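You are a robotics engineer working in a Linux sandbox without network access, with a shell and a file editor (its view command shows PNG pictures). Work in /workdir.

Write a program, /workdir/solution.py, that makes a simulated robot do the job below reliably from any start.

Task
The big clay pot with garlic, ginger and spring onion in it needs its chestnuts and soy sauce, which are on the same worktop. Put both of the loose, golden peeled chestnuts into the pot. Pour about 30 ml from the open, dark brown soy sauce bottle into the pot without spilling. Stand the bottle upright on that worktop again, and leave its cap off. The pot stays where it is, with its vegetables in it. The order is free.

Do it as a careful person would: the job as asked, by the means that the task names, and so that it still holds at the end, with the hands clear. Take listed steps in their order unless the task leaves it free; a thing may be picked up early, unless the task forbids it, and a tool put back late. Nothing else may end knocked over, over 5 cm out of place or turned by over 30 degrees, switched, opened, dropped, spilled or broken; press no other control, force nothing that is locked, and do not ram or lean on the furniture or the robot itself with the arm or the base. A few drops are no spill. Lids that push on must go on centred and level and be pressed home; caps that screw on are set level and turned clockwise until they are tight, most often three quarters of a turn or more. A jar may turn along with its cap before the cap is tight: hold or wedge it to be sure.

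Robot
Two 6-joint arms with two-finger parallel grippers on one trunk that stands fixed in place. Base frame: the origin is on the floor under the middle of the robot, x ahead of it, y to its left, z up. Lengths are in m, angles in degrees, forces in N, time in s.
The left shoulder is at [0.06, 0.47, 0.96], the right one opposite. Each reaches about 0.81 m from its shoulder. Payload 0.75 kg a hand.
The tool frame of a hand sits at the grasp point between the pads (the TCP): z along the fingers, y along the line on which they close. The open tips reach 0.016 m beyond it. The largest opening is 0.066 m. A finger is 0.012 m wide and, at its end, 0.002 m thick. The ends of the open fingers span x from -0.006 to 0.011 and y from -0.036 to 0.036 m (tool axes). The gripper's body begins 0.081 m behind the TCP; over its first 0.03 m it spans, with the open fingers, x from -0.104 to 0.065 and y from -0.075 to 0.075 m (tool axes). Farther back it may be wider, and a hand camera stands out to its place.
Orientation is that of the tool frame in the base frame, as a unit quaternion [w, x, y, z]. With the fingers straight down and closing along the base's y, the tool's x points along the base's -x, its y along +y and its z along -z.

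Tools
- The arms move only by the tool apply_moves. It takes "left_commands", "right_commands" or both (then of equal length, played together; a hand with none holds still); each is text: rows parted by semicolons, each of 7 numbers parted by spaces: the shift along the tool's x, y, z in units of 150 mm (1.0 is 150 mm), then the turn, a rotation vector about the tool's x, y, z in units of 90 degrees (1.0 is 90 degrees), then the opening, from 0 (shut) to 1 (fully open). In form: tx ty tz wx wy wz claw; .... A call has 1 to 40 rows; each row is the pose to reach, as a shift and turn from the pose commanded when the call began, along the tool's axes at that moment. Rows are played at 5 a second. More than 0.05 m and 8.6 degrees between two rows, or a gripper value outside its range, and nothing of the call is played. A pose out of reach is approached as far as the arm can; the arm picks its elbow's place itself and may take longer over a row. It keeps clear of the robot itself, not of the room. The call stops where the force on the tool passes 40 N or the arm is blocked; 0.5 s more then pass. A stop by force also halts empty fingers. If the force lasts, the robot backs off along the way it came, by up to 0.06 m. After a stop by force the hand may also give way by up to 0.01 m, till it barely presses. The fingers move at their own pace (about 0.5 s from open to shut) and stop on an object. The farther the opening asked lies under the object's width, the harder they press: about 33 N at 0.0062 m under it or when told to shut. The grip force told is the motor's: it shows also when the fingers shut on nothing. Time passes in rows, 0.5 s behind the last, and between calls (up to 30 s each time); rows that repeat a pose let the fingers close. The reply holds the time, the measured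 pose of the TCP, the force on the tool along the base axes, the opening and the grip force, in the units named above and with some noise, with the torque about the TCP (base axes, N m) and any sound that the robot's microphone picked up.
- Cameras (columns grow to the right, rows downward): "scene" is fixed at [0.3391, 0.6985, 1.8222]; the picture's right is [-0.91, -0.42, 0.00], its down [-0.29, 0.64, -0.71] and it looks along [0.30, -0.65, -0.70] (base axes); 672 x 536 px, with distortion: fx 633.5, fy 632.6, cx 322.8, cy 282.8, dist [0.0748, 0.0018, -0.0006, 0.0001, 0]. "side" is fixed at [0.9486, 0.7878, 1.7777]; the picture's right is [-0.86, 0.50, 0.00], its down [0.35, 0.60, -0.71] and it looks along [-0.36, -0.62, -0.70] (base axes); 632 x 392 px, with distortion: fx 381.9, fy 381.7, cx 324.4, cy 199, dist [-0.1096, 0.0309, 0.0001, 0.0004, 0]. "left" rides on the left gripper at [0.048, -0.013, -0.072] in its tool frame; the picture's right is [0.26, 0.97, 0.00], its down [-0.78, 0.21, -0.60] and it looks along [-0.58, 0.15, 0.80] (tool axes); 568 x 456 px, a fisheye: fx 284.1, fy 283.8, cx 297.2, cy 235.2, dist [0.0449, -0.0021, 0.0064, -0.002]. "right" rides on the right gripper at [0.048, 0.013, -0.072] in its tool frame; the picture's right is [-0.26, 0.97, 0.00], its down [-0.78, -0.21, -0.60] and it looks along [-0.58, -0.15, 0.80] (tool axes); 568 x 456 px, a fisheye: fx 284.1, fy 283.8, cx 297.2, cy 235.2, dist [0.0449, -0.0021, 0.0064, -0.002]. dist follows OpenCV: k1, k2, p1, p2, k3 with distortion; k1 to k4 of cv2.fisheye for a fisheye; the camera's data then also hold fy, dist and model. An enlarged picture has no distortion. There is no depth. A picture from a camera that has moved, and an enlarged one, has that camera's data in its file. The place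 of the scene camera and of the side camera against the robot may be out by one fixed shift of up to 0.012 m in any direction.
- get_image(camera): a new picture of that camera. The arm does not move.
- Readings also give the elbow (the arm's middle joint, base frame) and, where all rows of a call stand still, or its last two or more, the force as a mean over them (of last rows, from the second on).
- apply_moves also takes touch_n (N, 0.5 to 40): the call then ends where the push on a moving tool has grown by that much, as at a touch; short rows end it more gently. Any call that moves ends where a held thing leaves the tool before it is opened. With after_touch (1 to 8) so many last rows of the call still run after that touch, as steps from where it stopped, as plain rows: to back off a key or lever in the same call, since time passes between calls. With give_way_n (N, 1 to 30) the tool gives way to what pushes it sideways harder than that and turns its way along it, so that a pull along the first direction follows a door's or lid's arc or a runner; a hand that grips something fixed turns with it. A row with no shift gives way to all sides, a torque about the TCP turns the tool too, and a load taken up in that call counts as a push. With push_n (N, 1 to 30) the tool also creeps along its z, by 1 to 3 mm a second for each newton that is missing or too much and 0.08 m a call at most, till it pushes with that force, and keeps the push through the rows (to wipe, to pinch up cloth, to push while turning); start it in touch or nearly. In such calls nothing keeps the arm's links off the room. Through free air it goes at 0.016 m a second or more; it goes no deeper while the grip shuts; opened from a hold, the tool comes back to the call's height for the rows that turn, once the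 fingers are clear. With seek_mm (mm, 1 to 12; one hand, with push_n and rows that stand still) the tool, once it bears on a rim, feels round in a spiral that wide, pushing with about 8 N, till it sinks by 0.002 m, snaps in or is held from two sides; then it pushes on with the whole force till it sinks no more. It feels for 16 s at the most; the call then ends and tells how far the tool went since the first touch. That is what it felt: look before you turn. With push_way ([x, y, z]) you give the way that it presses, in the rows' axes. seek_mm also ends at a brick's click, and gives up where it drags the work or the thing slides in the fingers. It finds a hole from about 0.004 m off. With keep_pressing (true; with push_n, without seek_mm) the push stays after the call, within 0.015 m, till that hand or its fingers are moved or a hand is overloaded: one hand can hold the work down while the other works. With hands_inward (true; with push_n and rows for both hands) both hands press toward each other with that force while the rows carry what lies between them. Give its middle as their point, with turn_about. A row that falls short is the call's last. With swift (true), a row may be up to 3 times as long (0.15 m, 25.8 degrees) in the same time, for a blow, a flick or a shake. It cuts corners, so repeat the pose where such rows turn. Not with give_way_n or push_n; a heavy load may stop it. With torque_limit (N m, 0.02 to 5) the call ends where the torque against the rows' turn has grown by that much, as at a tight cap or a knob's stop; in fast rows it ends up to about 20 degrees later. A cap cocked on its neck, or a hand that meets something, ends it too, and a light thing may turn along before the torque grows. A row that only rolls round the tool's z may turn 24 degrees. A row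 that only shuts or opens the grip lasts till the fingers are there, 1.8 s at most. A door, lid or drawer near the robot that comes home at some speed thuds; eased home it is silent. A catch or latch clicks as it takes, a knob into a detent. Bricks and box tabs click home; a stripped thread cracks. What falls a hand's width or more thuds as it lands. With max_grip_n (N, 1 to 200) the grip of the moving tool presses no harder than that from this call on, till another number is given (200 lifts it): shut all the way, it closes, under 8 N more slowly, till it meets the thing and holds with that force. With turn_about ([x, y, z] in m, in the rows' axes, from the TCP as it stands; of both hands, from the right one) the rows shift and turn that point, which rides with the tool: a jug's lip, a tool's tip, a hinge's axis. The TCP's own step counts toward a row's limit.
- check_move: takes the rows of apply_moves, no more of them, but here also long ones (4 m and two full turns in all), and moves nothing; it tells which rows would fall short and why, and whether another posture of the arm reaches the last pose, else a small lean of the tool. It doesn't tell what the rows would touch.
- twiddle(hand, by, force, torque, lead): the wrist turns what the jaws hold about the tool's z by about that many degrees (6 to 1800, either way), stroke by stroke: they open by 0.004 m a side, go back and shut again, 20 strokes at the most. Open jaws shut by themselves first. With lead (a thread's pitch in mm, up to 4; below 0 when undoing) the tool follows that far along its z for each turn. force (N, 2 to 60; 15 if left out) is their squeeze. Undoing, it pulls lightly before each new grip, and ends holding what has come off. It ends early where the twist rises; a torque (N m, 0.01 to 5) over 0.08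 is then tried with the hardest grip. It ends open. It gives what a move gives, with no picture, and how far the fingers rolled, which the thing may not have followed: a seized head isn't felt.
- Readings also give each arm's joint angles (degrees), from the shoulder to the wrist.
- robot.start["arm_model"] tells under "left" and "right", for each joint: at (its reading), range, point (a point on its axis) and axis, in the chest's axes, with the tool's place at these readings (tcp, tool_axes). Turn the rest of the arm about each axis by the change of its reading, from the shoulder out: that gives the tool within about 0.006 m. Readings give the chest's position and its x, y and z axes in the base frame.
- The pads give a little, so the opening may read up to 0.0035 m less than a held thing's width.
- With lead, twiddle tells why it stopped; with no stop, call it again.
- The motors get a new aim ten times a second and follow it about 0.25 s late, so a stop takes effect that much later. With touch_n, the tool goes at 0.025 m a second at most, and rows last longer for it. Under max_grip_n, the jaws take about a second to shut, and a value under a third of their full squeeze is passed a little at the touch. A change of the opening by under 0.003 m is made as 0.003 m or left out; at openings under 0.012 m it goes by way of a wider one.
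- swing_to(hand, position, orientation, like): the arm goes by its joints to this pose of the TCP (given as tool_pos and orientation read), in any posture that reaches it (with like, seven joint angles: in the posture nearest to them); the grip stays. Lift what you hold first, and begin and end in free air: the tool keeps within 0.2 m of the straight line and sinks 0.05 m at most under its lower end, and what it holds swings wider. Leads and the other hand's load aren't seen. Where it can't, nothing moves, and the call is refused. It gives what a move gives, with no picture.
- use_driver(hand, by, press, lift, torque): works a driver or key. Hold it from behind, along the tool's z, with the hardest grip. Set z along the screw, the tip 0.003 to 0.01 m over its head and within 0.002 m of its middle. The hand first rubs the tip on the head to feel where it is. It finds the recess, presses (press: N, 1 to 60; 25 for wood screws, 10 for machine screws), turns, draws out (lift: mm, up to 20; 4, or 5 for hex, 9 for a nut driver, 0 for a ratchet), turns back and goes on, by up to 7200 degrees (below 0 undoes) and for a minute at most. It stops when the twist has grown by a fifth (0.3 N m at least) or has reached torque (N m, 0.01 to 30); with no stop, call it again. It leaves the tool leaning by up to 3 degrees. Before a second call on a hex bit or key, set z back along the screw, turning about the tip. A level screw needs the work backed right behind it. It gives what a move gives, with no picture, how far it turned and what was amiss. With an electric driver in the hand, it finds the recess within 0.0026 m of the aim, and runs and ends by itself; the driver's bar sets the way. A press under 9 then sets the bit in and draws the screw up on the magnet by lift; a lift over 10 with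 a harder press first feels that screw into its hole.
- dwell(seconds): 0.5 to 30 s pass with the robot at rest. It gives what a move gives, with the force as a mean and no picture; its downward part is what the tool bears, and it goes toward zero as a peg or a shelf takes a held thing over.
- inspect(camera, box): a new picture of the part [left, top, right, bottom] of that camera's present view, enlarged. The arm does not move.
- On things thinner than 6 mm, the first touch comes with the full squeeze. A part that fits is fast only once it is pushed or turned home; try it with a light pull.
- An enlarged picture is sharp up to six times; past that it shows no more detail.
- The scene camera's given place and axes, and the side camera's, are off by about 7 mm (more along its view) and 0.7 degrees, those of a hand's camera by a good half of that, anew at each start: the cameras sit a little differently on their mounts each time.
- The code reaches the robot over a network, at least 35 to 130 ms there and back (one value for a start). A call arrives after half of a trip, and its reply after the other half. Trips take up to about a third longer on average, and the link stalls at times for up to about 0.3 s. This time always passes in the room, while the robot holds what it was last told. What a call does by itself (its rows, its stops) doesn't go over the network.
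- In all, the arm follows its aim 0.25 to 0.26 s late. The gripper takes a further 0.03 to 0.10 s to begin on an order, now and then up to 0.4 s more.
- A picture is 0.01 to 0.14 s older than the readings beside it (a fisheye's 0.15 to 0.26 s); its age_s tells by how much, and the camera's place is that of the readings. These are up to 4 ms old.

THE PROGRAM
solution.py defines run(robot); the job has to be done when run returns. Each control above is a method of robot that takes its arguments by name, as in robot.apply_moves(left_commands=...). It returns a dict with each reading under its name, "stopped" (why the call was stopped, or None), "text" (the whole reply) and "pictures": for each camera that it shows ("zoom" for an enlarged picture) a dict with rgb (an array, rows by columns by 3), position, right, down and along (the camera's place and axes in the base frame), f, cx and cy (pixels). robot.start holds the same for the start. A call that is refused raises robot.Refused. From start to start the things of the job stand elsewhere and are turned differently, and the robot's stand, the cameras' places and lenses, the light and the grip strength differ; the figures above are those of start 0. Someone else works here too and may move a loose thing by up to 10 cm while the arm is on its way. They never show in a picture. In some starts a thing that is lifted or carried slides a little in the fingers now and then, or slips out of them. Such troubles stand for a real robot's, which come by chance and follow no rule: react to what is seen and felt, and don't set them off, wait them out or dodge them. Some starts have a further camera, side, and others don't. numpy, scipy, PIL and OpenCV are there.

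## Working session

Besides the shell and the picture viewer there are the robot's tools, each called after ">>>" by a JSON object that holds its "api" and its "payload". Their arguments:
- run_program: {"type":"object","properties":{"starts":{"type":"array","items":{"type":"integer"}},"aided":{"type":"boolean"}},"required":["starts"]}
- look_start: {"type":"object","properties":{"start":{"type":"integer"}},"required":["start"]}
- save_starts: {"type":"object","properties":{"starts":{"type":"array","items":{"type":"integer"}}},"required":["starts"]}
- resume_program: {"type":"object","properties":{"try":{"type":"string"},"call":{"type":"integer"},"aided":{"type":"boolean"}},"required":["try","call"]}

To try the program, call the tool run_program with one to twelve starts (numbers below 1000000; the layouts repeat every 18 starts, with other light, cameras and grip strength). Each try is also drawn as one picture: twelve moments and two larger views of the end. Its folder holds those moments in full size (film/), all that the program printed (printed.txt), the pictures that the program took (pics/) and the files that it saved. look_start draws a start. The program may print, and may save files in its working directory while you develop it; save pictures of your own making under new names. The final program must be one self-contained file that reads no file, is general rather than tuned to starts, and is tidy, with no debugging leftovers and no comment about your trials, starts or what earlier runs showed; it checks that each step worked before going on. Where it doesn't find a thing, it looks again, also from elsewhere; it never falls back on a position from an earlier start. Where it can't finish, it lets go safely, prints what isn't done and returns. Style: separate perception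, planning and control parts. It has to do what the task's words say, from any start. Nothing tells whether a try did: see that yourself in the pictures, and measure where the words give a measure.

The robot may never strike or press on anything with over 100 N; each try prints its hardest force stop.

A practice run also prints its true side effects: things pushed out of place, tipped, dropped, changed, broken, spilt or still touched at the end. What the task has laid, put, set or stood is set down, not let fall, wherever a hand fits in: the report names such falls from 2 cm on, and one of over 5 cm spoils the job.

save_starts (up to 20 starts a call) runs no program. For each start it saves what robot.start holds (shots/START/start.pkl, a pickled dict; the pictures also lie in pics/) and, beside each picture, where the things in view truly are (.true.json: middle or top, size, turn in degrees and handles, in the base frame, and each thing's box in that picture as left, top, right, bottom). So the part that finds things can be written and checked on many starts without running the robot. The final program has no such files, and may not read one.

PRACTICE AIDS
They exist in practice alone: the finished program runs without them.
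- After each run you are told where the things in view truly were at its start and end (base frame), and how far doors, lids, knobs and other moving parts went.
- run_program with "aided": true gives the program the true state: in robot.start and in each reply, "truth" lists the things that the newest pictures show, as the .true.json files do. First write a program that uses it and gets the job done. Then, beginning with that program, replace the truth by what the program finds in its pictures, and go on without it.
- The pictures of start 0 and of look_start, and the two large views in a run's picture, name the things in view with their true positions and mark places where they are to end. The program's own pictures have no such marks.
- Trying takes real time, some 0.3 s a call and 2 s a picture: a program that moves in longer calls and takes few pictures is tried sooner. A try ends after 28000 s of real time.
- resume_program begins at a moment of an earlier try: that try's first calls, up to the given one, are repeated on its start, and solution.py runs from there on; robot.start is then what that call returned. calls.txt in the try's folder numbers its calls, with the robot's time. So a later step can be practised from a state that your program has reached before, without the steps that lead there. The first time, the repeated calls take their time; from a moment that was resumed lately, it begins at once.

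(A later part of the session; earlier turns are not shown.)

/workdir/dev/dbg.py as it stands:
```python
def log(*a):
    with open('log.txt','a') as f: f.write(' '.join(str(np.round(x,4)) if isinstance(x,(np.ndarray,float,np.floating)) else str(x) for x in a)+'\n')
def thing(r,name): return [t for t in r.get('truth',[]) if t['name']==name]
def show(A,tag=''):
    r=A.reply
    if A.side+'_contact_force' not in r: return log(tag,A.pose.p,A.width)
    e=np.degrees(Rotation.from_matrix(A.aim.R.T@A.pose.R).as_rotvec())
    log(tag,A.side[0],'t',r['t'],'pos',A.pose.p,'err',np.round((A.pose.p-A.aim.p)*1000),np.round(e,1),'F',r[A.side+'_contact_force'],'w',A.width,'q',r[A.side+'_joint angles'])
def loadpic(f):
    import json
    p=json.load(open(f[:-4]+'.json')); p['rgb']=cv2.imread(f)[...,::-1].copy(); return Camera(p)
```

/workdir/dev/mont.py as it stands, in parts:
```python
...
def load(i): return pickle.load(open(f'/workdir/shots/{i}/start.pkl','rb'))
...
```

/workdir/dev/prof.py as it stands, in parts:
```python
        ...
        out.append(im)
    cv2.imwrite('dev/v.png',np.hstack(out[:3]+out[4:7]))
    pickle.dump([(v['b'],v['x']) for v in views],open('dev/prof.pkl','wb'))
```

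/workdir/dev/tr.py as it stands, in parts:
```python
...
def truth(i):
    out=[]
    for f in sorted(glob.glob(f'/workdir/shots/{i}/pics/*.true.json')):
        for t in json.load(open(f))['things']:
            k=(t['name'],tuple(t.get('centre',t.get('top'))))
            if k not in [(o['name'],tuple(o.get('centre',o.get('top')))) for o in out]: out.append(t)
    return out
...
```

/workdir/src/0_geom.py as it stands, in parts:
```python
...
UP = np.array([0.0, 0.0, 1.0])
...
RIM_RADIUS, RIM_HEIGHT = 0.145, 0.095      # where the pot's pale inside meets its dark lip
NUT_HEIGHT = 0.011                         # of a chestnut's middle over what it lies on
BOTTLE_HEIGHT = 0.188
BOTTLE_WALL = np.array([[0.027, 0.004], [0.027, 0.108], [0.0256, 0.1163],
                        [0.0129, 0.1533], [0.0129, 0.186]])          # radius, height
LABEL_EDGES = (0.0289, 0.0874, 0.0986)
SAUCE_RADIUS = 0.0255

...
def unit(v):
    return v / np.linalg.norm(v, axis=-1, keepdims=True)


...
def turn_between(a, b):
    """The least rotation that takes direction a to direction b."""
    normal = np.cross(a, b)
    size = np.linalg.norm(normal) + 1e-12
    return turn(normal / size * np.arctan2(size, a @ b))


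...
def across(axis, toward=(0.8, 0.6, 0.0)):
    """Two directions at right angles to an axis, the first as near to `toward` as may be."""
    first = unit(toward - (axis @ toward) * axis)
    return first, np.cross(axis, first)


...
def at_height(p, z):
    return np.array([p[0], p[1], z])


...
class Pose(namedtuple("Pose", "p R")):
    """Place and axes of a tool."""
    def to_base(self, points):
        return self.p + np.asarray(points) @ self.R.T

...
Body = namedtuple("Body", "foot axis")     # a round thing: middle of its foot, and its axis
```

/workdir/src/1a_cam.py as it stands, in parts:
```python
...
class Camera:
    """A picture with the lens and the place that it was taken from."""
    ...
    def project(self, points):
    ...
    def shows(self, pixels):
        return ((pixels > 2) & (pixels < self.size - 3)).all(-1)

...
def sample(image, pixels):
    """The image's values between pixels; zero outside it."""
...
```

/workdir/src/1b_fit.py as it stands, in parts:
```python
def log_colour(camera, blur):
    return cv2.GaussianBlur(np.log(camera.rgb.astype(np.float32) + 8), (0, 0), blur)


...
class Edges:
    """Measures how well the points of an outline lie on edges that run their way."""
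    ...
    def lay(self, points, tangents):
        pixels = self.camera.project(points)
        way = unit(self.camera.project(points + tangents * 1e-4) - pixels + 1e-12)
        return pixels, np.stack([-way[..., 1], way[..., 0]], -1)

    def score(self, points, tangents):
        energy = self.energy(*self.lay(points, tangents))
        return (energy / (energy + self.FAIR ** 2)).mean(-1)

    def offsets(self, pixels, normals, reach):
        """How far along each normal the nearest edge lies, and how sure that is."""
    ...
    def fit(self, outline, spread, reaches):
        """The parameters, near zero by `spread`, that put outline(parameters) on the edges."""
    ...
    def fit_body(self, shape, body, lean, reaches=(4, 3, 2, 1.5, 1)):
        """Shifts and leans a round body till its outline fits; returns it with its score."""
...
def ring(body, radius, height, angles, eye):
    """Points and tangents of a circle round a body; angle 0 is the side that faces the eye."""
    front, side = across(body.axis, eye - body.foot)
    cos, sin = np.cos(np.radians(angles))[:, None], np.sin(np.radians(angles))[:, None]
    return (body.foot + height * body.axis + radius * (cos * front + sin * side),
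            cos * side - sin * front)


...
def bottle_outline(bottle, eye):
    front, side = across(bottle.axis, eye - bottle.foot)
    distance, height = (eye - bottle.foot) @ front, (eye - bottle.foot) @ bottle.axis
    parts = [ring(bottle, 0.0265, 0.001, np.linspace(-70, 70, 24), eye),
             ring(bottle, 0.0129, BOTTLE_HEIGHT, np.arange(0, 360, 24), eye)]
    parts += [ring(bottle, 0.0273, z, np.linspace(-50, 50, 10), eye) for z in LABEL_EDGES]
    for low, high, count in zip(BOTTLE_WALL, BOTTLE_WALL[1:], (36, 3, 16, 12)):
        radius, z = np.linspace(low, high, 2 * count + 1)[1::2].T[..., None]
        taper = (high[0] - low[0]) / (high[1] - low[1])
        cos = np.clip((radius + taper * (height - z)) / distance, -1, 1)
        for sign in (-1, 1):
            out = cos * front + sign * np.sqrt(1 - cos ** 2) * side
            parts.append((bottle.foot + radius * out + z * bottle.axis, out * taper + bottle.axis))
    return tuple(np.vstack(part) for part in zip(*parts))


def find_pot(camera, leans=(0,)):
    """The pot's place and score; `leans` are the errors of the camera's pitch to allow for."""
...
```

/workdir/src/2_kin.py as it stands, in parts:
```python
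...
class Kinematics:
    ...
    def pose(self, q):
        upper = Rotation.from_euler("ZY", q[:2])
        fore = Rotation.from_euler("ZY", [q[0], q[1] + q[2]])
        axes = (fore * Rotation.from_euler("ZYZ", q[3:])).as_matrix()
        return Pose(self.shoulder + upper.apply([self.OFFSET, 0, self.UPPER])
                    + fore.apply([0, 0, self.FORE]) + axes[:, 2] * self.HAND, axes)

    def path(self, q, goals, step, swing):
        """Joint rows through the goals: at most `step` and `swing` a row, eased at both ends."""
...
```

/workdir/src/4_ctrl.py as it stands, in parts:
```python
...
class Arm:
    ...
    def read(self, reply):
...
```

```bash
cd /workdir && cat > src/1c_find.py <<'EOF'
def best_bottle(edges, guesses, shifts, keep):
    """Tries a bottle at every guess moved by every shift, and fits the best few."""
    tried = []
    for guess in guesses:
        points, tangents = bottle_outline(guess, edges.camera.position)
        scores = edges.score(points[::2] + shifts[:, None], tangents[::2])
        tried += [(score, guess.foot + shift, guess.axis) for score, shift in zip(scores, shifts)]
    fits, used = [], []
    for _, foot, axis in sorted(tried, key=lambda item: -item[0]):
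        if all(np.linalg.norm(foot - other) > 0.012 for other in used):
            used.append(foot)
            fits.append(edges.fit_body(bottle_outline, Body(foot, axis), 0.08, (6, 4, 3, 2, 1.5, 1)))
        if len(fits) == keep:
            break
    return max(fits, key=lambda item: item[1])


def find_bottle(camera, feet, tile):
    """The bottle that stands within the square tiles round the given feet, with its score."""
    steps = np.arange(-tile / 2, tile / 2, 0.004)
    shifts = np.array([[x, y, 0] for x in steps for y in steps])
    return best_bottle(Edges(camera), [Body(foot, UP) for foot in feet], shifts, 6)


def refind_bottle(camera, bottle, span):
    """The bottle within about `span` of where it is thought to be, with its score."""
    sight = bottle.foot + bottle.axis * 0.09 - camera.position
    ways = np.array([*across(unit(sight), bottle.axis), unit(sight)])
    steps = np.arange(-span, span + 1e-6, max(np.linalg.norm(sight) / 110, span / 14))
    shifts = np.array([[a, b, c] for a in steps for b in steps for c in (-span / 2, 0, span / 2)])
    return best_bottle(Edges(camera), [bottle], shifts @ ways, 4)


EOF
cat > dev/t.py <<'EOF'
import sys,glob,pickle,time
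exec(''.join(open('src/'+f).read() for f in ('0_geom.py','1a_cam.py','1b_fit.py','1c_find.py'))+open('dev/dbg.py').read())
np.set_printoptions(suppress=True,linewidth=200)
def lev(cam,P,E):
    cam.position=P.p+E@(cam.position-P.p); cam.axes=E@cam.axes; return cam
out={}
for d in sorted(glob.glob('runs/01[01]_start*')):
    L=pickle.load(open(d+'/log.pkl','rb')); c=at_height(np.array(thing(L,'soy sauce bottle')[0]['centre']),.91); o=d[9:]
    cam=Camera(L['rsurvey']['pic']); P=Pose(*L['rsurvey']['pose']); p,q=find_pot(cam,(-6,-3,0,3,6)); E=turn_between(p.axis,UP); lev(cam,P,E); pf=P.p+E@(p.foot-P.p)
    feet=[np.array([x,y,pf[2]]) for x in np.arange(.5,.9,.06) for y in np.arange(-.5,.2,.06)]; feet=[f for f in feet if np.linalg.norm(f-pf)>.15]
    t=time.time(); b,q=find_bottle(cam,feet,.06); t=time.time()-t
    q2=find_bottle(cam,[f for f in feet if np.linalg.norm(f-b.foot)>.07],.06)[1]
    o+=' | %s %.2f/%.2f'%(((b.foot-c)*1000).round(),q,q2); b=Body(b.foot,UP)
    for k in ('g1','g1z','g2','g3'):
        P=Pose(*L[k]['pose']); cam=lev(Camera(L[k]['pic']),P,E); b0=b
        b,q=refind_bottle(cam,b,0.03) if k!='g1z' else Edges(cam).fit_body(bottle_outline,b,.03,(8,6,4,3,2,1.5,1))
        out[d,k]=(cam,b)
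        T=turn_between(b.axis,UP); E=T@E; b=Body(P.p+T@(b.foot-P.p),UP)
        o+=' | %s %s %.2f'%(((b.foot-c)*1000).round(),np.degrees(E[2,:2]).round(1),q)
    print(o)
print(t); pickle.dump(out,open('dev/fits.pkl','wb'))
EOF
python3 dev/t.py
```

```text
start1 | [ 3. 11. -7.] 0.64/0.41 | [-1.  2. -2.] [ 0.9 -1.5] 0.73 | [-4.  2. -0.] [ 0.6 -1.4] 0.60 | [ 1. -3.  2.] [ 0.8 -0.3] 0.61 | [  6. -14.   0.] [1.1 0.5] 0.62
start20 | [-1. -8. -2.] 0.77/0.42 | [-1. -7.  1.] [ 2.1 -4.9] 0.73 | [ 1. -6. -2.] [ 2.  -4.7] 0.60 | [  3. -15.   0.] [ 2.6 -6. ] 0.68 | [  3. -27.  -1.] [ 2.1 -6.7] 0.66
start21 | [ 31.  -6. -14.] 0.63/0.39 | [13.  1. -9.] [1.2 0.9] 0.63 | [ 14.   2. -11.] [1.3 0.9] 0.52 | [ 8.  5. -9.] [0.  0.2] 0.75 | [ 5. 18. -6.] [ 0.7 -1.4] 0.64
start23 | [ 6. 13.  7.] 0.65/0.40 | [ 3. -0.  3.] [-1.3 -0.5] 0.72 | [2. 0. 3.] [-1.3 -0.4] 0.64 | [-0.  0.  4.] [-2.  -0.3] 0.76 | [-1. -2.  5.] [-2.2 -0.2] 0.72
start26 | [-8. 12. 17.] 0.70/0.39 | [-3. -0.  7.] [-1.4 -3.7] 0.71 | [-4. -1.  6.] [-1.4 -4. ] 0.63 | [-3. -8.  8.] [-2.2 -3.8] 0.78 | [  2. -23.  10.] [-2.8 -3. ] 0.71
start29 | [6. 2. 1.] 0.72/0.48 | [ 3. -4.  4.] [ 1.6 -3.5] 0.79 | [-1. -4.  5.] [ 1.1 -3.6] 0.72 | [  2. -11.   6.] [ 0.8 -4.3] 0.76 | [  7. -20.   2.] [ 0.6 -4. ] 0.68
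start32 | [-7.  6.  9.] 0.74/0.39 | [-14.   9.   5.] [-2.9  2.3] 0.75 | [-11.   8.   4.] [-2.3  1.2] 0.64 | [-12.   9.   3.] [-3.8  2.1] 0.70 | [-10.  10.   0.] [-3.3  3.1] 0.69
start34 | [ 13.   9. -12.] 0.75/0.46 | [  9.   3. -13.] [1.1 2.1] 0.68 | [  9.   3. -15.] [1.2 2.2] 0.62 | [16.  7. -9.] [2.  3.2] 0.66 | [15.  9. -5.] [1.9 3. ] 0.65
start35 | [-3.  4. -8.] 0.70/0.41 | [-8. -0. -0.] [ 0.8 -1.2] 0.70 | [-6.  1. -2.] [ 0.8 -0.9] 0.58 | [-7. -4. -2.] [-0.2 -1.4] 0.60 | [ 0. -7. -4.] [ 0.4 -0.9] 0.60
start36 | [ 7. -9.  0.] 0.75/0.41 | [ 2. -3. -3.] [-0.9  0.8] 0.75 | [ 1. -3. -2.] [-1.   0.8] 0.70 | [ 2.  2. -3.] [-1.6  0.4] 0.75 | [ 2. 11.  0.] [-1.2 -0.4] 0.73
0.8866636753082275
```

```bash
cd /workdir && cat > dev/t2.py <<'EOF'
import sys,glob,pickle,time
exec(''.join(open('src/'+f).read() for f in ('0_geom.py','1a_cam.py','1b_fit.py','1c_find.py'))+open('dev/dbg.py').read())
F=pickle.load(open('dev/fits.pkl','rb')); tiles=[]; ov=[]
for (d,k),(cam,b) in F.items():
    if k!='g1z': continue
    hs=np.arange(0.115,0.035,-0.0002)
    P=np.array([ring(b,SAUCE_RADIUS,h,np.linspace(100,260,190),cam.position)[0] for h in hs])
    im=(255*(sample(cam.rgb,cam.project(P))/255)**.6).astype(np.uint8)
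    for h in range(40,115,10): y=int((115-h)*5); im[y,:12]=(0,255,255); cv2.putText(im,str(h),(12,y+4),0,.35,(0,255,255),1)
    tiles.append(im)
    im=(255*(cam.rgb/255)**.6).astype(np.uint8).copy()
    for u in cam.project(bottle_outline(b,cam.position)[0]): cv2.circle(im,tuple(int(v) for v in u),1,(0,255,0),-1)
    if len(ov)<4: ov.append(cv2.resize(im[::-1,::-1],(475,475),interpolation=cv2.INTER_AREA))
cv2.imwrite('dev/v.png',np.vstack([np.hstack(tiles),np.hstack(ov)])[...,::-1])
EOF
python3 dev/t2.py
```

```text
(no output)
```

View /workdir/dev/v.png

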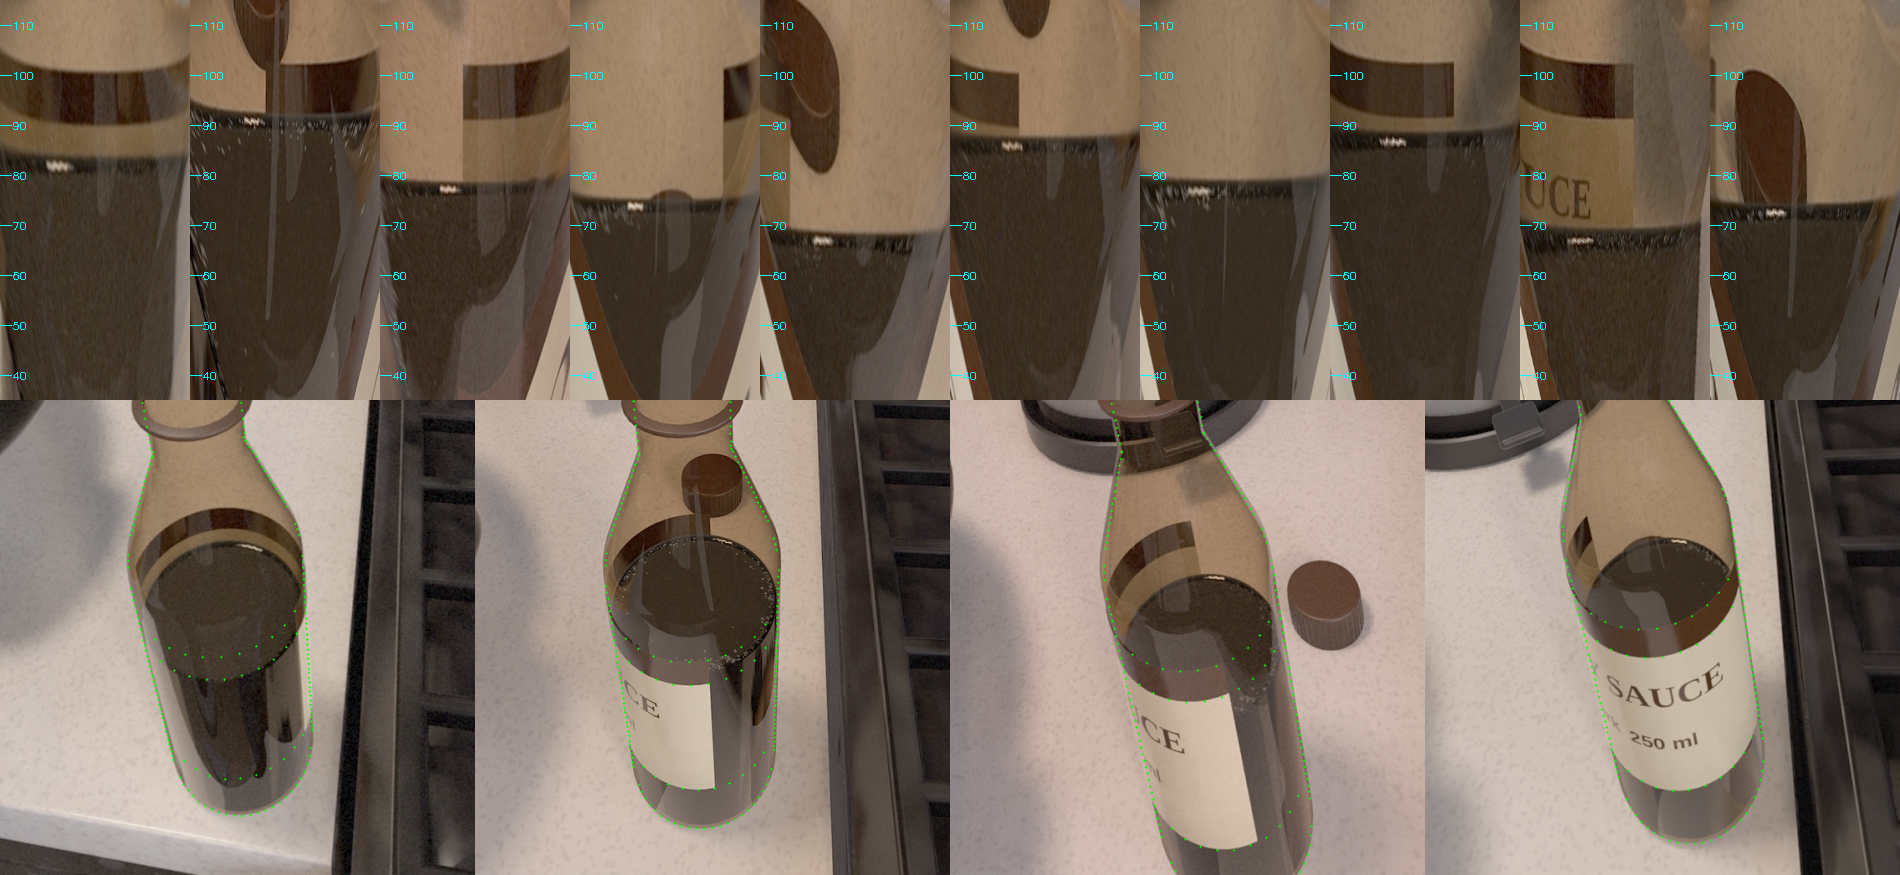

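```bash
cd /workdir && cat > dev/t3.py <<'EOF'
import sys,glob,pickle,time
exec(''.join(open('src/'+f).read() for f in ('0_geom.py','1a_cam.py','1b_fit.py','1c_find.py'))+open('dev/dbg.py').read())
np.set_printoptions(suppress=True,linewidth=200)
F=pickle.load(open('dev/fits.pkl','rb')); views=[]
print(thing(pickle.load(open('runs/010_start1/log.pkl','rb')),'soy sauce bottle'))
for (d,k),(cam,b) in F.items():
    if k in('g1z','g1','g2','g3'): views.append([Edges(cam),b,k])
Z=np.array([.005,.03,.06,.09,.108,.116,.124,.135,.146,.153,.160,.186])
th=np.r_[np.interp(Z,BOTTLE_WALL[:,1],BOTTLE_WALL[:,0]),.0265,.001,.0129,.0273,.0289,.0874,.0986,.016,.1715]
def shape(th):
    W=np.c_[th[:len(Z)],Z]; fr,fz,mr,lr,l0,l1,l2,rr,rz=th[len(Z):]
    def f(bottle,eye):
        front, side = across(bottle.axis, eye - bottle.foot)
        distance, height = (eye - bottle.foot) @ front, (eye - bottle.foot) @ bottle.axis
        parts = [ring(bottle, fr, fz, np.linspace(-70, 70, 24), eye), ring(bottle, mr, BOTTLE_HEIGHT, np.arange(0, 360, 24), eye),ring(bottle,rr,rz,np.linspace(-90,90,12),eye)]
        parts += [ring(bottle, lr, z, np.linspace(-50, 50, 10), eye) for z in (l0,l1,l2)]
        for low, high, count in zip(W, W[1:], (9,9,9,7,3,3,4,4,3,3,6)):
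            radius, z = np.linspace(low, high, 2 * count + 1)[1::2].T[..., None]
            taper = (high[0] - low[0]) / (high[1] - low[1])
            cos = np.clip((radius + taper * (height - z)) / distance, -1, 1)
            for sign in (-1, 1):
                out = cos * front + sign * np.sqrt(1 - cos ** 2) * side
                parts.append((bottle.foot + radius * out + z * bottle.axis, out * taper + bottle.axis))
        return tuple(np.vstack(part) for part in zip(*parts))
    return f
th0=th.copy()
for it in range(6):
    H=np.eye(len(th))/.002**2; g=-(th-th0)/.002**2; qs=[]
    H[2,2]+=1/.00002**2; g[2]+=(.027-th[2])/.00002**2
    for v in views:
        E,b,k=v; b,q=E.fit_body(shape(th),b,.08,(2,1.5)); v[1]=b; qs.append(q); eye=E.camera.position
        px,n=E.lay(*shape(th)(b,eye)); o,w=E.offsets(px,n,2.5 if k=='g1z' else 1.5); w=w/(1+o**2)
        a,c=across(b.axis); D=lambda P:((E.camera.project(P)-px)*n).sum(1)/1e-4
        J=np.stack([D(shape(th+d)(b,eye)[0]) for d in np.eye(len(th))*1e-4],1)
        K=np.stack([D(shape(th)(Body(b.foot+d,b.axis),eye)[0]) for d in np.eye(3)*1e-4]+[D(shape(th)(Body(b.foot,b.axis+d*1e-4),eye)[0]) for d in (a,c)],1)
        Pj=np.diag(w)-(K*w[:,None])@np.linalg.solve(K.T@(K*w[:,None]),(K*w[:,None]).T)
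        H+=J.T@Pj@J; g+=J.T@Pj@o
    th=th+np.linalg.solve(H,g); print(np.mean(qs).round(3),(th*1000).round(1))
for E,b,k in views:
    if k!='g1z': continue
    cam=E.camera; hs=np.arange(0.055,0.097,0.0001); Lg=log_colour(cam,.8)[...,0]; best=[]
    for r in np.arange(.025,.0276,.0001):
        P=np.array([ring(b,r,h,np.linspace(105,255,60),cam.position)[0] for h in hs]); S=sample(Lg,cam.project(P))
        sc=np.tanh((S[8:]-S[:-8])/.8).mean(1); best.append((sc.max().round(3),round(r*1000,1),round(hs[sc.argmax()+4]*1000,1)))
    print(max(best),end=' ')
EOF
python3 dev/t3.py | sed 's/np.float[0-9]*//g'
```

```text
[{'name': 'soy sauce bottle', 'centre': [0.533, -0.24, 1.004], 'size': [0.054, 0.054, 0.188], 'yaw': 81.0, 'tilt': 0, 'foot_top_z': [0.91, 1.098]}]
0.693 [ 26.9  27.   27.   27.   26.9  25.6  22.8  19.   15.2  12.9  12.8  12.9  26.7   1.6  13.   27.5  28.9  87.4  98.5  15.9 171.3]
0.693 [ 26.8  27.   27.   26.9  26.9  25.6  22.7  18.9  15.1  12.9  12.8  12.9  26.8   2.   13.1  27.5  28.9  87.3  98.5  15.9 171.2]
0.694 [ 26.7  27.   27.   26.9  26.9  25.6  22.6  18.9  15.   12.8  12.8  12.9  26.9   2.3  13.2  27.6  29.1  87.3  98.5  15.9 171.1]
0.695 [ 26.7  27.   27.   26.9  26.9  25.6  22.6  18.8  15.   12.8  12.8  13.   26.9   2.5  13.2  27.6  29.2  87.3  98.4  15.9 171. ]
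0.696 [ 26.7  27.   27.   26.9  26.9  25.7  22.6  18.8  14.9  12.8  12.8  13.   26.9   2.5  13.2  27.6  29.2  87.3  98.4  15.8 171. ]
0.696 [ 26.6  27.   27.   26.9  26.8  25.7  22.5  18.8  14.9  12.8  12.8  13.   26.9   2.6  13.2  27.6  29.3  87.3  98.4  15.8 171. ]
((0.481), (26.0), (82.4)) ((0.29), (25.7), (90.2)) ((0.547), (25.9), (77.1)) ((0.527), (25.5), (74.4)) ((0.601), (25.8), (67.4)) ((0.617), (25.6), (86.9)) ((0.645), (25.9), (77.8)) ((0.566), (25.9), (86.8)) ((0.551), (26.1), (67.0)) ((0.477), (26.2), (72.7)) 
```

```bash
cd /workdir && python3 - <<'EOF'
p='src/1b_fit.py'; s=open(p).read()
s=s.replace('''    parts = [ring(bottle, 0.0265, 0.001, np.linspace(-70, 70, 24), eye),
             ring(bottle, 0.0129, BOTTLE_HEIGHT, np.arange(0, 360, 24), eye)]
    parts += [ring(bottle, 0.0273, z, np.linspace(-50, 50, 10), eye) for z in LABEL_EDGES]''','''    parts = [ring(bottle, 0.0269, 0.0025, np.linspace(-70, 70, 24), eye),
             ring(bottle, 0.0158, 0.171, np.linspace(-90, 90, 12), eye),
             ring(bottle, 0.0132, BOTTLE_HEIGHT, np.arange(0, 360, 24), eye)]
    parts += [ring(bottle, 0.0276, z, np.linspace(-50, 50, 10), eye) for z in LABEL_EDGES]''')
open(p,'w').write(s)
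p='src/0_geom.py'; s=open(p).read()
s=s.replace('''[[0.027, 0.004], [0.027, 0.108], [0.0256, 0.1163],
                        [0.0129, 0.1533], [0.0129, 0.186]]''','''[[0.027, 0.005], [0.0269, 0.109], [0.0256, 0.116],
                        [0.0128, 0.1527], [0.0129, 0.186]]''').replace('(0.0289, 0.0874, 0.0986)','(0.0293, 0.0873, 0.0984)').replace('SAUCE_RADIUS = 0.0255','SAUCE_RADIUS = 0.0259')
open(p,'w').write(s)
EOF
cat > dev/t3.py <<'EOF'
import sys,glob,pickle,time
exec(''.join(open('src/'+f).read() for f in ('0_geom.py','1a_cam.py','1b_fit.py','1c_find.py'))+open('dev/dbg.py').read())
np.set_printoptions(suppress=True,linewidth=200)
views=[]
for d in sorted(glob.glob('runs/01[01]_start*')):
    L=pickle.load(open(d+'/log.pkl','rb'))
    for k in ('lnut','lsurvey','g1','g2'): views.append([Edges(Camera(L[k]['pic'])),Pose(*L[k]['pose']),L[k]['w'],np.zeros(3),d[9:]+k])
th=np.array([-.006,.006,-.0182,.0182,.002,.0136]); th0=th.copy()
def outline(th,P,w,x):
    a,b,a2,b2,t,t2=th; pts=[];tan=[]
    for sg in (-1,1):
        for p,q,n in (([a,w/2,.016],[b,w/2,.016],6),([a,w/2,.016],[a2,w/2,-.024],12),([b,w/2+t,.016],[b2,w/2+t2,-.024],12)):
            p=np.array(p)*[1,sg,1]; q=np.array(q)*[1,sg,1]; pts.append(np.linspace(p,q,2*n+1)[1::2]); tan.append(np.tile(unit(q-p),(n,1)))
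    return P.to_base(np.vstack(pts)-x),np.vstack(tan)@P.R.T
for it in range(8):
    H=np.eye(6)/.003**2; g=-(th-th0)/.003**2; qs=[]
    for v in views:
        E,P,w,x,_=v
        G=np.array([[a,b,c] for a in np.arange(-.007,.0071,.001) for b in np.arange(-.007,.0071,.001) for c in np.arange(-.006,.0061,.002)])
        p,t=outline(th,P,w,0); x0=G[E.score(p-(G@P.R.T)[:,None],t).argmax()]
        x,q=E.fit(lambda x:outline(th,P,w,x+x0),[.004]*3,(3,2,1.5)); x=x+x0; v[3]=x; qs.append(q)
        if 'l' not in v[4][-7:]: continue
        px,n=E.lay(*outline(th,P,w,x)); o,wt=E.offsets(px,n,3); wt=wt/(1+(o/2)**2)
        D=lambda Q:((E.camera.project(Q)-px)*n).sum(1)/1e-4
        J=np.stack([D(outline(th+d,P,w,x)[0]) for d in np.eye(6)*1e-4],1); K=np.stack([D(outline(th,P,w,x+d)[0]) for d in np.eye(3)*1e-4],1)
        Pj=np.diag(wt)-(K*wt[:,None])@np.linalg.solve(K.T@(K*wt[:,None]),(K*wt[:,None]).T)
        H+=J.T@Pj@J; g+=J.T@Pj@o
    H[:2,:2]+=1e10; g[:2]-=1e10*(th[0]+th[1])
    th=th+np.linalg.solve(H,g); print(np.mean(qs).round(3),(th*1000).round(1),(np.mean([v[3] for v in views],0)*1000).round(1))
for i in range(0,len(views),4): print(views[i][4],[((v[3]*1000).round(1).tolist(),round(float(q),2)) for v,q in zip(views[i:i+4],qs[i:i+4])])
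ov=[]
for E,P,w,x,_ in views[4:8:2]:
    im=cv2.resize((255*(E.camera.rgb/255)**.6).astype(np.uint8),None,fx=1.5,fy=1.5)
    for u in E.camera.project(outline(th,P,w,x)[0]): cv2.circle(im,tuple(int(v*1.5+.75) for v in u),1,(0,255,0),-1)
    ov.append(im[::-1,::-1][:450])
cv2.imwrite('dev/v.png',np.hstack(ov)[...,::-1])
EOF
python3 dev/t3.py
```

```text
0.491 [ -5.9   5.9 -18.5  17.5   1.9  12.6] [-0.9  1.  -1.2]
0.523 [ -5.6   5.6 -18.4  16.5   2.7  13.6] [-1.3  0.8  0.8]
0.549 [ -5.1   5.1 -18.8  15.4   2.3  14. ] [-1.5  0.9  0.5]
0.584 [ -4.4   4.4 -18.9  14.2   1.9  14.9] [-2.1  0.7 -0.4]
0.618 [ -4.2   4.2 -17.7  14.1   2.3  14.8] [-2.8  0.7 -0.6]
0.632 [ -4.3   4.3 -15.7  14.1   2.2  14.7] [-2.8  1.  -1. ]
0.679 [ -4.5   4.5 -13.4  14.3   2.   14.6] [-2.8  1.  -0.9]
0.74 [ -4.7   4.7 -12.3  14.4   1.7  14.8] [-2.6  0.9 -0.6]
start1lnut [([-0.1, 3.1, 1.1], 0.88), ([0.2, 3.1, 0.6], 0.8), ([-5.8, -1.8, 3.3], 0.62), ([-5.8, -1.6, 3.6], 0.55)]
start20lnut [([-2.0, 3.1, -2.4], 0.93), ([-1.5, 2.7, -2.7], 0.92), ([-5.1, -1.4, 3.5], 0.63), ([-5.2, -2.0, 5.8], 0.73)]
start21lnut [([-0.5, 0.8, -6.6], 0.9), ([-1.0, 1.1, -6.9], 0.78), ([-1.4, -1.7, -4.7], 0.77), ([-1.3, -1.8, -3.8], 0.77)]
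start23lnut [([-0.8, 0.3, -2.0], 0.79), ([-0.7, -0.1, -2.2], 0.83), ([-1.6, 0.8, 1.2], 0.8), ([-1.9, 0.3, 1.7], 0.65)]
start26lnut [([2.3, 0.5, -1.0], 0.9), ([2.3, 1.7, -0.5], 0.82), ([-4.5, 2.0, 4.1], 0.67), ([-4.4, 1.8, 4.1], 0.57)]
start29lnut [([-1.7, 0.3, -0.9], 0.9), ([-1.5, -0.1, -1.3], 0.75), ([-1.5, 1.7, 5.2], 0.69), ([-1.6, 1.5, 5.3], 0.69)]
start32lnut [([-0.5, 5.3, 0.9], 0.9), ([-0.4, 5.2, 0.8], 0.86), ([-8.3, -5.0, 2.0], 0.46), ([-5.4, 6.7, 0.2], 0.49)]
start34lnut [([-2.1, 1.1, 0.7], 0.86), ([-1.9, 1.0, 0.3], 0.79), ([-2.1, 0.6, -9.0], 0.73), ([-2.8, 0.0, -7.9], 0.65)]
start35lnut [([-6.9, 1.8, -2.2], 0.63), ([-7.1, 2.0, -2.0], 0.51), ([-4.0, -7.1, -8.2], 0.69), ([-8.2, -2.2, 0.9], 0.5)]
start36lnut [([-2.0, 4.0, -0.7], 0.9), ([-1.8, 4.2, -0.1], 0.91), ([-3.6, 1.3, -2.3], 0.75), ([-3.5, 0.9, -2.2], 0.62)]
```

View /workdir/dev/v.png

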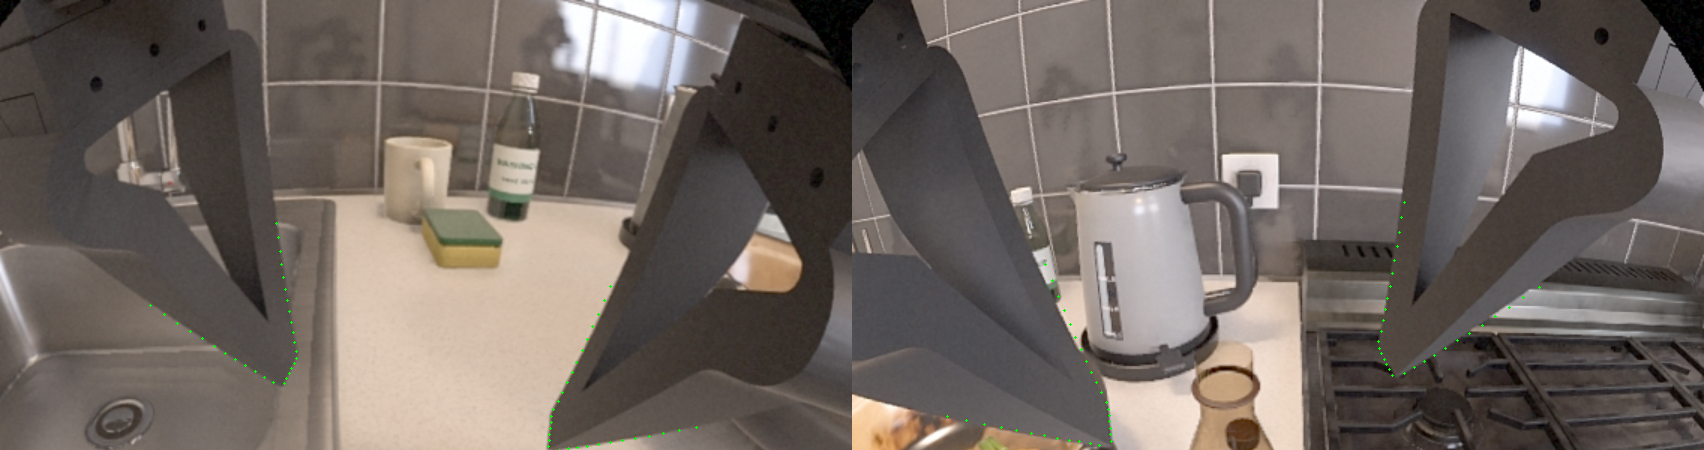

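```bash
cd /workdir && sed -i 's/^th=np.array(.*); th0/th=np.array([-.0022,.0072,-.008,.0169,.0017,.0148]); th0/; s/g\[:2\]-=1e10\*(th\[0\]+th\[1\])/g[:2]-=1e10*(th[0]+th[1]-.005)/' dev/t3.py && python3 dev/t3.py
```

```text
0.771 [-2.3  7.3 -8.5 17.1  1.6 14.4] [-0.1  0.7 -0.6]
0.785 [-2.3  7.3 -8.8 17.1  1.5 14.5] [-0.   0.6 -0.5]
0.793 [-2.3  7.3 -9.  17.1  1.5 14.3] [-0.1  0.6 -0.4]
0.795 [-2.3  7.3 -9.  17.1  1.5 14.5] [-0.1  0.6 -0.3]
0.797 [-2.3  7.3 -9.1 17.1  1.6 14.5] [-0.1  0.6 -0.2]
0.799 [-2.3  7.3 -9.1 17.   1.6 14.6] [-0.1  0.6 -0.2]
0.795 [-2.3  7.3 -9.1 17.1  1.8 14.4] [-0.1  0.6 -0.2]
0.796 [-2.3  7.3 -9.2 17.1  1.8 14.5] [-0.1  0.6 -0.2]
start1lnut [([2.7, 3.3, 0.9], 0.9), ([2.9, 3.2, 0.5], 0.86), ([-2.9, -1.7, 2.8], 0.72), ([-2.6, -1.7, 2.6], 0.58)]
start20lnut [([0.9, 3.2, -2.7], 0.96), ([1.4, 2.9, -2.9], 0.94), ([-2.1, -1.8, 2.4], 0.6), ([-2.1, -2.0, 4.2], 0.72)]
start21lnut [([2.3, 0.9, -6.9], 0.94), ([1.8, 1.1, -7.0], 0.86), ([1.4, -1.8, -5.0], 0.79), ([1.7, -1.9, -4.3], 0.83)]
start23lnut [([1.9, 0.5, -1.9], 0.8), ([2.1, 0.1, -2.3], 0.83), ([1.0, 0.5, 1.5], 0.85), ([0.8, 0.0, 1.7], 0.7)]
start26lnut [([5.1, 0.7, -1.2], 0.96), ([5.1, 1.8, -0.7], 0.86), ([-1.4, 1.8, 2.9], 0.68), ([-1.2, 1.7, 2.6], 0.63)]
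start29lnut [([1.2, 0.4, -1.1], 0.92), ([1.4, 0.1, -1.6], 0.86), ([1.4, 1.5, 4.9], 0.69), ([1.3, 1.4, 5.0], 0.75)]
start32lnut [([2.3, 5.4, 0.6], 0.93), ([2.5, 5.3, 0.2], 0.85), ([-6.2, -4.5, 4.2], 0.75), ([-5.9, -4.3, 4.3], 0.69)]
start34lnut [([0.8, 1.2, 0.5], 0.86), ([0.8, 1.2, 0.3], 0.85), ([0.9, 0.3, -9.7], 0.8), ([0.0, -0.1, -7.9], 0.68)]
start35lnut [([-5.7, 0.9, 2.5], 0.89), ([-5.5, 1.3, 1.7], 0.72), ([-6.3, -3.9, 3.9], 0.71), ([-6.9, -4.0, 4.7], 0.74)]
start36lnut [([0.8, 4.2, -1.1], 0.92), ([1.0, 4.3, -0.5], 0.87), ([-0.8, 1.2, -2.5], 0.72), ([-0.4, 1.1, -3.5], 0.66)]
```

```bash
cd /workdir && cat >> src/1c_find.py <<'EOF'
def sauce_level(camera, bottle):
    """The sauce's height in a bottle seen steeply from above, by the far edge of its surface."""
    eye, step = camera.position, 0.0002
    heights = np.arange(0.03, 0.0955, step)
    wall = (ring(bottle, SAUCE_RADIUS, 0, np.linspace(115, 245, 53), eye)[0]
            + heights[:, None, None] * bottle.axis)
    red = log_colour(camera, 0.8)[..., 0]
    above, below = (sum(sample(red, camera.project(wall + bottle.axis * sign * d))
                        for d in (0.0005, 0.001)) / 2 for sign in (1, -1))
    # The label may hide a point whose line of sight leaves the bottle below the label's top.
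    sight, outward = unit(eye - wall), wall[0] - bottle.foot - heights[0] * bottle.axis
    rise = sight @ bottle.axis
    chord = -2 * (sight * outward).sum(-1) / (1 - rise ** 2)
    open_to_view = heights[:, None] + chord * rise > LABEL_EDGES[-1] + 0.002
    scores = ((np.tanh((above - below) / 0.7) * open_to_view).sum(1)
              / np.maximum(open_to_view.sum(1), 25))
    if scores.max() < 0.2:
        return None
    first = np.argmax(scores > 0.6 * scores.max())
    return heights[first + scores[first:first + 12].argmax()]


def finger_outline(pose, width):
    """The edges of the two fingertips that a hand's camera sees against the room."""
    edges = (([-0.0023, 0, 0.016], [0.0073, 0, 0.016], 6),
             ([-0.0023, 0, 0.016], [-0.0092, 0, -0.024], 12),
             ([0.0073, 0.0018, 0.016], [0.0171, 0.0145, -0.024], 12))
    points, tangents = [], []
    for sign in (-1, 1):
        for start, end, count in edges:
            line = (np.linspace(start, end, 2 * count + 1)[1::2] + [0, width / 2, 0]) * [1, sign, 1]
            points.append(line)
            tangents.append(np.tile(unit(line[-1] - line[0]), (count, 1)))
    return pose.to_base(np.vstack(points)), np.vstack(tangents) @ pose.R.T


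def mount_error(camera, pose, width):
    """How far a hand's camera sits from its given place (tool axes), with the score."""
    edges, (points, tangents) = Edges(camera), finger_outline(pose, width)
    shifts = np.mgrid[-9:10, -9:10, -10:11:2].reshape(3, -1).T * 0.001
    rough = shifts[edges.score(points - (shifts @ pose.R.T)[:, None], tangents).argmax()]
    fine, score = edges.fit(lambda x: (points - pose.R @ (rough + x), tangents),
                            [0.004] * 3, (3, 2, 1.5))
    return rough + fine, score


Blob = namedtuple("Blob", "ray radii clean")   # radii in radians, the smaller first


def split_touching(mask):
    """Parts a mask of round things that touch, by the largest discs that fit into it."""
    depth = cv2.distanceTransform(mask, cv2.DIST_L2, 5)
    rows, columns = np.nonzero(mask)
    pixels, depths = np.c_[columns, rows], depth[rows, columns]
    best = depths.argmax()
    beyond = np.linalg.norm(pixels - pixels[best], axis=1) - depths[best]
    second = np.where(beyond > 0.45 * depths[best], depths, 0).argmax()
    waist = sample(depth, np.linspace(pixels[best], pixels[second], 20)).min()
    if second == best or depths[second] < 0.55 * depths[best] or waist > 0.9 * depths[second]:
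        return [pixels]
    nearer = beyond < np.linalg.norm(pixels - pixels[second], axis=1) - depths[second]
    return [pixels[nearer], pixels[~nearer]]


def golden_blobs(camera):
    """Roundish golden patches; a `clean` one has the colour and the pale surround of a chestnut."""
    colour = log_colour(camera, 0.8)
    warmth, redness = colour[..., 0] - colour[..., 2], colour[..., 0] - colour[..., 1]
    bright = colour[..., 0] - np.percentile(colour[..., 0], 97)
    pale = (bright > -0.7) & (colour[..., 0] < 5.5)
    pale &= warmth <= np.percentile(warmth[pale], 50)
    warmth, redness = warmth - np.median(warmth[pale]), redness - np.median(redness[pale])
    mask = ((warmth > 0.31) & (redness > 0.04) & (bright > -1.5)).astype(np.uint8)
    mask = cv2.morphologyEx(mask, cv2.MORPH_OPEN, np.ones((3, 3), np.uint8))
    blobs = []
    for contour in cv2.findContours(mask, cv2.RETR_EXTERNAL, cv2.CHAIN_APPROX_NONE)[0]:
        if len(contour) < 12 or not camera.shows(contour[:, 0]).all():
            continue
        whole = cv2.drawContours(np.zeros_like(mask), [contour], 0, 1, cv2.FILLED)
        surround = (cv2.dilate(whole, np.ones((9, 9), np.uint8))
                    > cv2.dilate(whole, np.ones((5, 5), np.uint8)))
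        for part in split_touching(whole):
            hull = cv2.fillConvexPoly(np.zeros_like(mask), cv2.convexHull(part), 1) > 0
            if len(part) < 12 or mask[hull].mean() < 0.8:
                continue
            rays = camera.rays(np.argwhere(hull)[:, ::-1])
            radii = 2 * np.sqrt(np.abs(np.linalg.eigvalsh(np.cov(rays.T))[1:]))
            clean = (np.median(warmth[hull]) > 0.42 and 0.11 < np.median(redness[hull]) < 0.33
                     and np.median(bright[hull]) > -0.8 and np.median(warmth[surround]) < 0.22
                     and np.percentile(bright[surround], 70) > -0.8)
            if radii[0] > 0.55 * radii[1]:
                blobs.append(Blob(unit(rays.mean(0)), radii, clean))
    return blobs


def find_nuts(camera, pot):
    """The chestnuts that lie on the worktop that the pot stands on."""
    nuts = []
    for blob in golden_blobs(camera):
        distance = (pot.foot[2] + NUT_HEIGHT - camera.position[2]) / min(blob.ray[2], -0.1)
        place, sizes = camera.position + distance * blob.ray, 2 * blob.radii * distance
        at_rim = camera.position + blob.ray * (distance - RIM_HEIGHT / max(-blob.ray[2], 0.1))
        if (blob.clean and sizes[0] > 0.018 and 0.024 < sizes[1] < 0.048
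                and np.linalg.norm((at_rim - pot.foot)[:2]) > RIM_RADIUS
                and place[0] > pot.foot[0] - 0.17 and np.linalg.norm(place - pot.foot) < 0.55):
            nuts.append(place)
    return nuts


EOF
cat > dev/t2.py <<'EOF'
import sys,glob,pickle,time
exec(''.join(open('src/'+f).read() for f in ('0_geom.py','1a_cam.py','1b_fit.py','1c_find.py'))+open('dev/dbg.py').read())
sys.path.insert(0,'dev'); from tr import truth
np.set_printoptions(suppress=True,linewidth=200)
def cmp(ns,T): return str([int(min(np.linalg.norm(n-t) for t in T)*1000) for n in ns])
for i in range(18):
    s=pickle.load(open(f'shots/{i}/start.pkl','rb')); T=[t['centre'] for t in truth(i) if t['name']=='peeled chestnut']; o=str(i)
    for n in ('scene','side'):
        c=Camera(s['pictures'][n]); p,q=find_pot(c); o+=' '+cmp(find_nuts(c,p),T)
    print(o,end=' | ')
print()
F=pickle.load(open('dev/fits.pkl','rb'))
for d in sorted(glob.glob('runs/01[01]_start*')):
    L=pickle.load(open(d+'/log.pkl','rb')); T=[t['centre'] for t in thing(L,'peeled chestnut')]; pot=Body(at_height(thing(L,'clay pot')[0]['centre'],.91),UP); o=d[9:]
    for k in ('rsurvey','g1','lsurvey','lnut','lpot'):
        t=time.time(); o+=' '+cmp(find_nuts(Camera(L[k]['pic']),pot),T); t=time.time()-t
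    cam,b=F[d,'g1z']; b,q=Edges(cam).fit_body(bottle_outline,b,.03,(4,3,2,1.5,1))
    c1,b1=F[d,'g1']; b1,q1=Edges(c1).fit_body(bottle_outline,b1,.03)
    print(o,'level',np.round(sauce_level(cam,b),4),round(q,2),np.round(sauce_level(c1,b1) or 0,4),round(q1,2),np.round(sauce_level(*F[d,'g2z' if 0 else 'g2']) or 0,4),round(t,2))
EOF
python3 dev/t2.py
```

```text
0 [8, 9] [21, 22] | 1 [9, 10] [9, 9] | 2 [26, 26] [] | 3 [16, 16] [11, 11] | 4 [17, 16] [18, 15] | 5 [10, 10] [10, 10] | 6 [16, 18] [4, 3] | 7 [21, 20] [11, 13] | 8 [16, 18] [9, 8] | 9 [19, 21] [19, 16] | 10 [17, 17] [9, 9] | 11 [26, 26] [9, 8] | 12 [15, 16] [9, 10] | 13 [11, 11] [9, 6] | 14 [24, 24] [15, 14] | 15 [13, 15] [15, 14] | 16 [5, 6] [4, 7, 272] | 17 [12, 10] [9, 10] | 
start1 [] [245] [251, 246, 11, 8] [5, 6] [278, 20, 20] level 0.083 0.63 0.0818 0.73 0.0928 0.06
start20 [] [] [11, 10] [250, 6, 5] [] level 0.0894 0.69 0 0.74 0.0894 0.05
start21 [] [] [201, 215, 19, 15] [3] [30] level 0.0774 0.55 0.0758 0.65 0 0.04
start23 [19] [] [10, 7] [12, 6] [290, 296, 20] level 0.0746 0.62 0.0742 0.72 0.092 0.07
start26 [] [] [8, 11] [269, 7, 6] [14] level 0.0678 0.59 0.0666 0.7 0.0936 0.06
start29 [] [] [6, 0] [389, 10, 2] [214, 221, 8] level 0.0868 0.71 0.0862 0.8 0.0852 0.05
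start32 [] [] [] [275, 7] [] level 0.0782 0.66 0.078 0.75 0 0.06
start34 [] [] [4, 5] [1, 3] [269, 271, 5, 6] level 0.0874 0.65 0.0858 0.7 0.0866 0.08
start35 [] [] [0, 4] [5, 5] [7] level 0.0684 0.6 0.0664 0.71 0 0.08
start36 [] [] [210, 13, 4] [12, 3] [3] level 0.0734 0.69 0.0732 0.76 0.0942 0.06
```

```bash
cd /workdir && cat > dev/t2.py <<'EOF'
import sys,glob,pickle,time
exec(''.join(open('src/'+f).read() for f in ('0_geom.py','1a_cam.py','1b_fit.py','1c_find.py'))+open('dev/dbg.py').read())
ims=[]
for d,k in (('010_start1','lsurvey'),('011_start21','lsurvey'),('011_start32','lsurvey'),('011_start32','lnut'),('011_start29','lnut'),('011_start34','lpot')):
    L=pickle.load(open('runs/'+d+'/log.pkl','rb')); c=Camera(L[k]['pic']); im=c.rgb.copy(); pot=Body(at_height(thing(L,'clay pot')[0]['centre'],.91),UP)
    for b in golden_blobs(c):
        u=c.project(c.position+b.ray); cv2.circle(im,tuple(int(v) for v in u),int(b.radii[1]*284)+2,(0,255,0) if b.clean else (255,0,0),1)
    for n in find_nuts(c,pot): cv2.drawMarker(im,tuple(int(v) for v in c.project(n)),(0,0,255),0,10,2)
    ims.append(im[::-1,::-1][100:])
cv2.imwrite('dev/v.png',np.vstack([np.hstack(ims[:3]),np.hstack(ims[3:])])[...,::-1])
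EOF
python3 dev/t2.py
```

```text
(no output)
```

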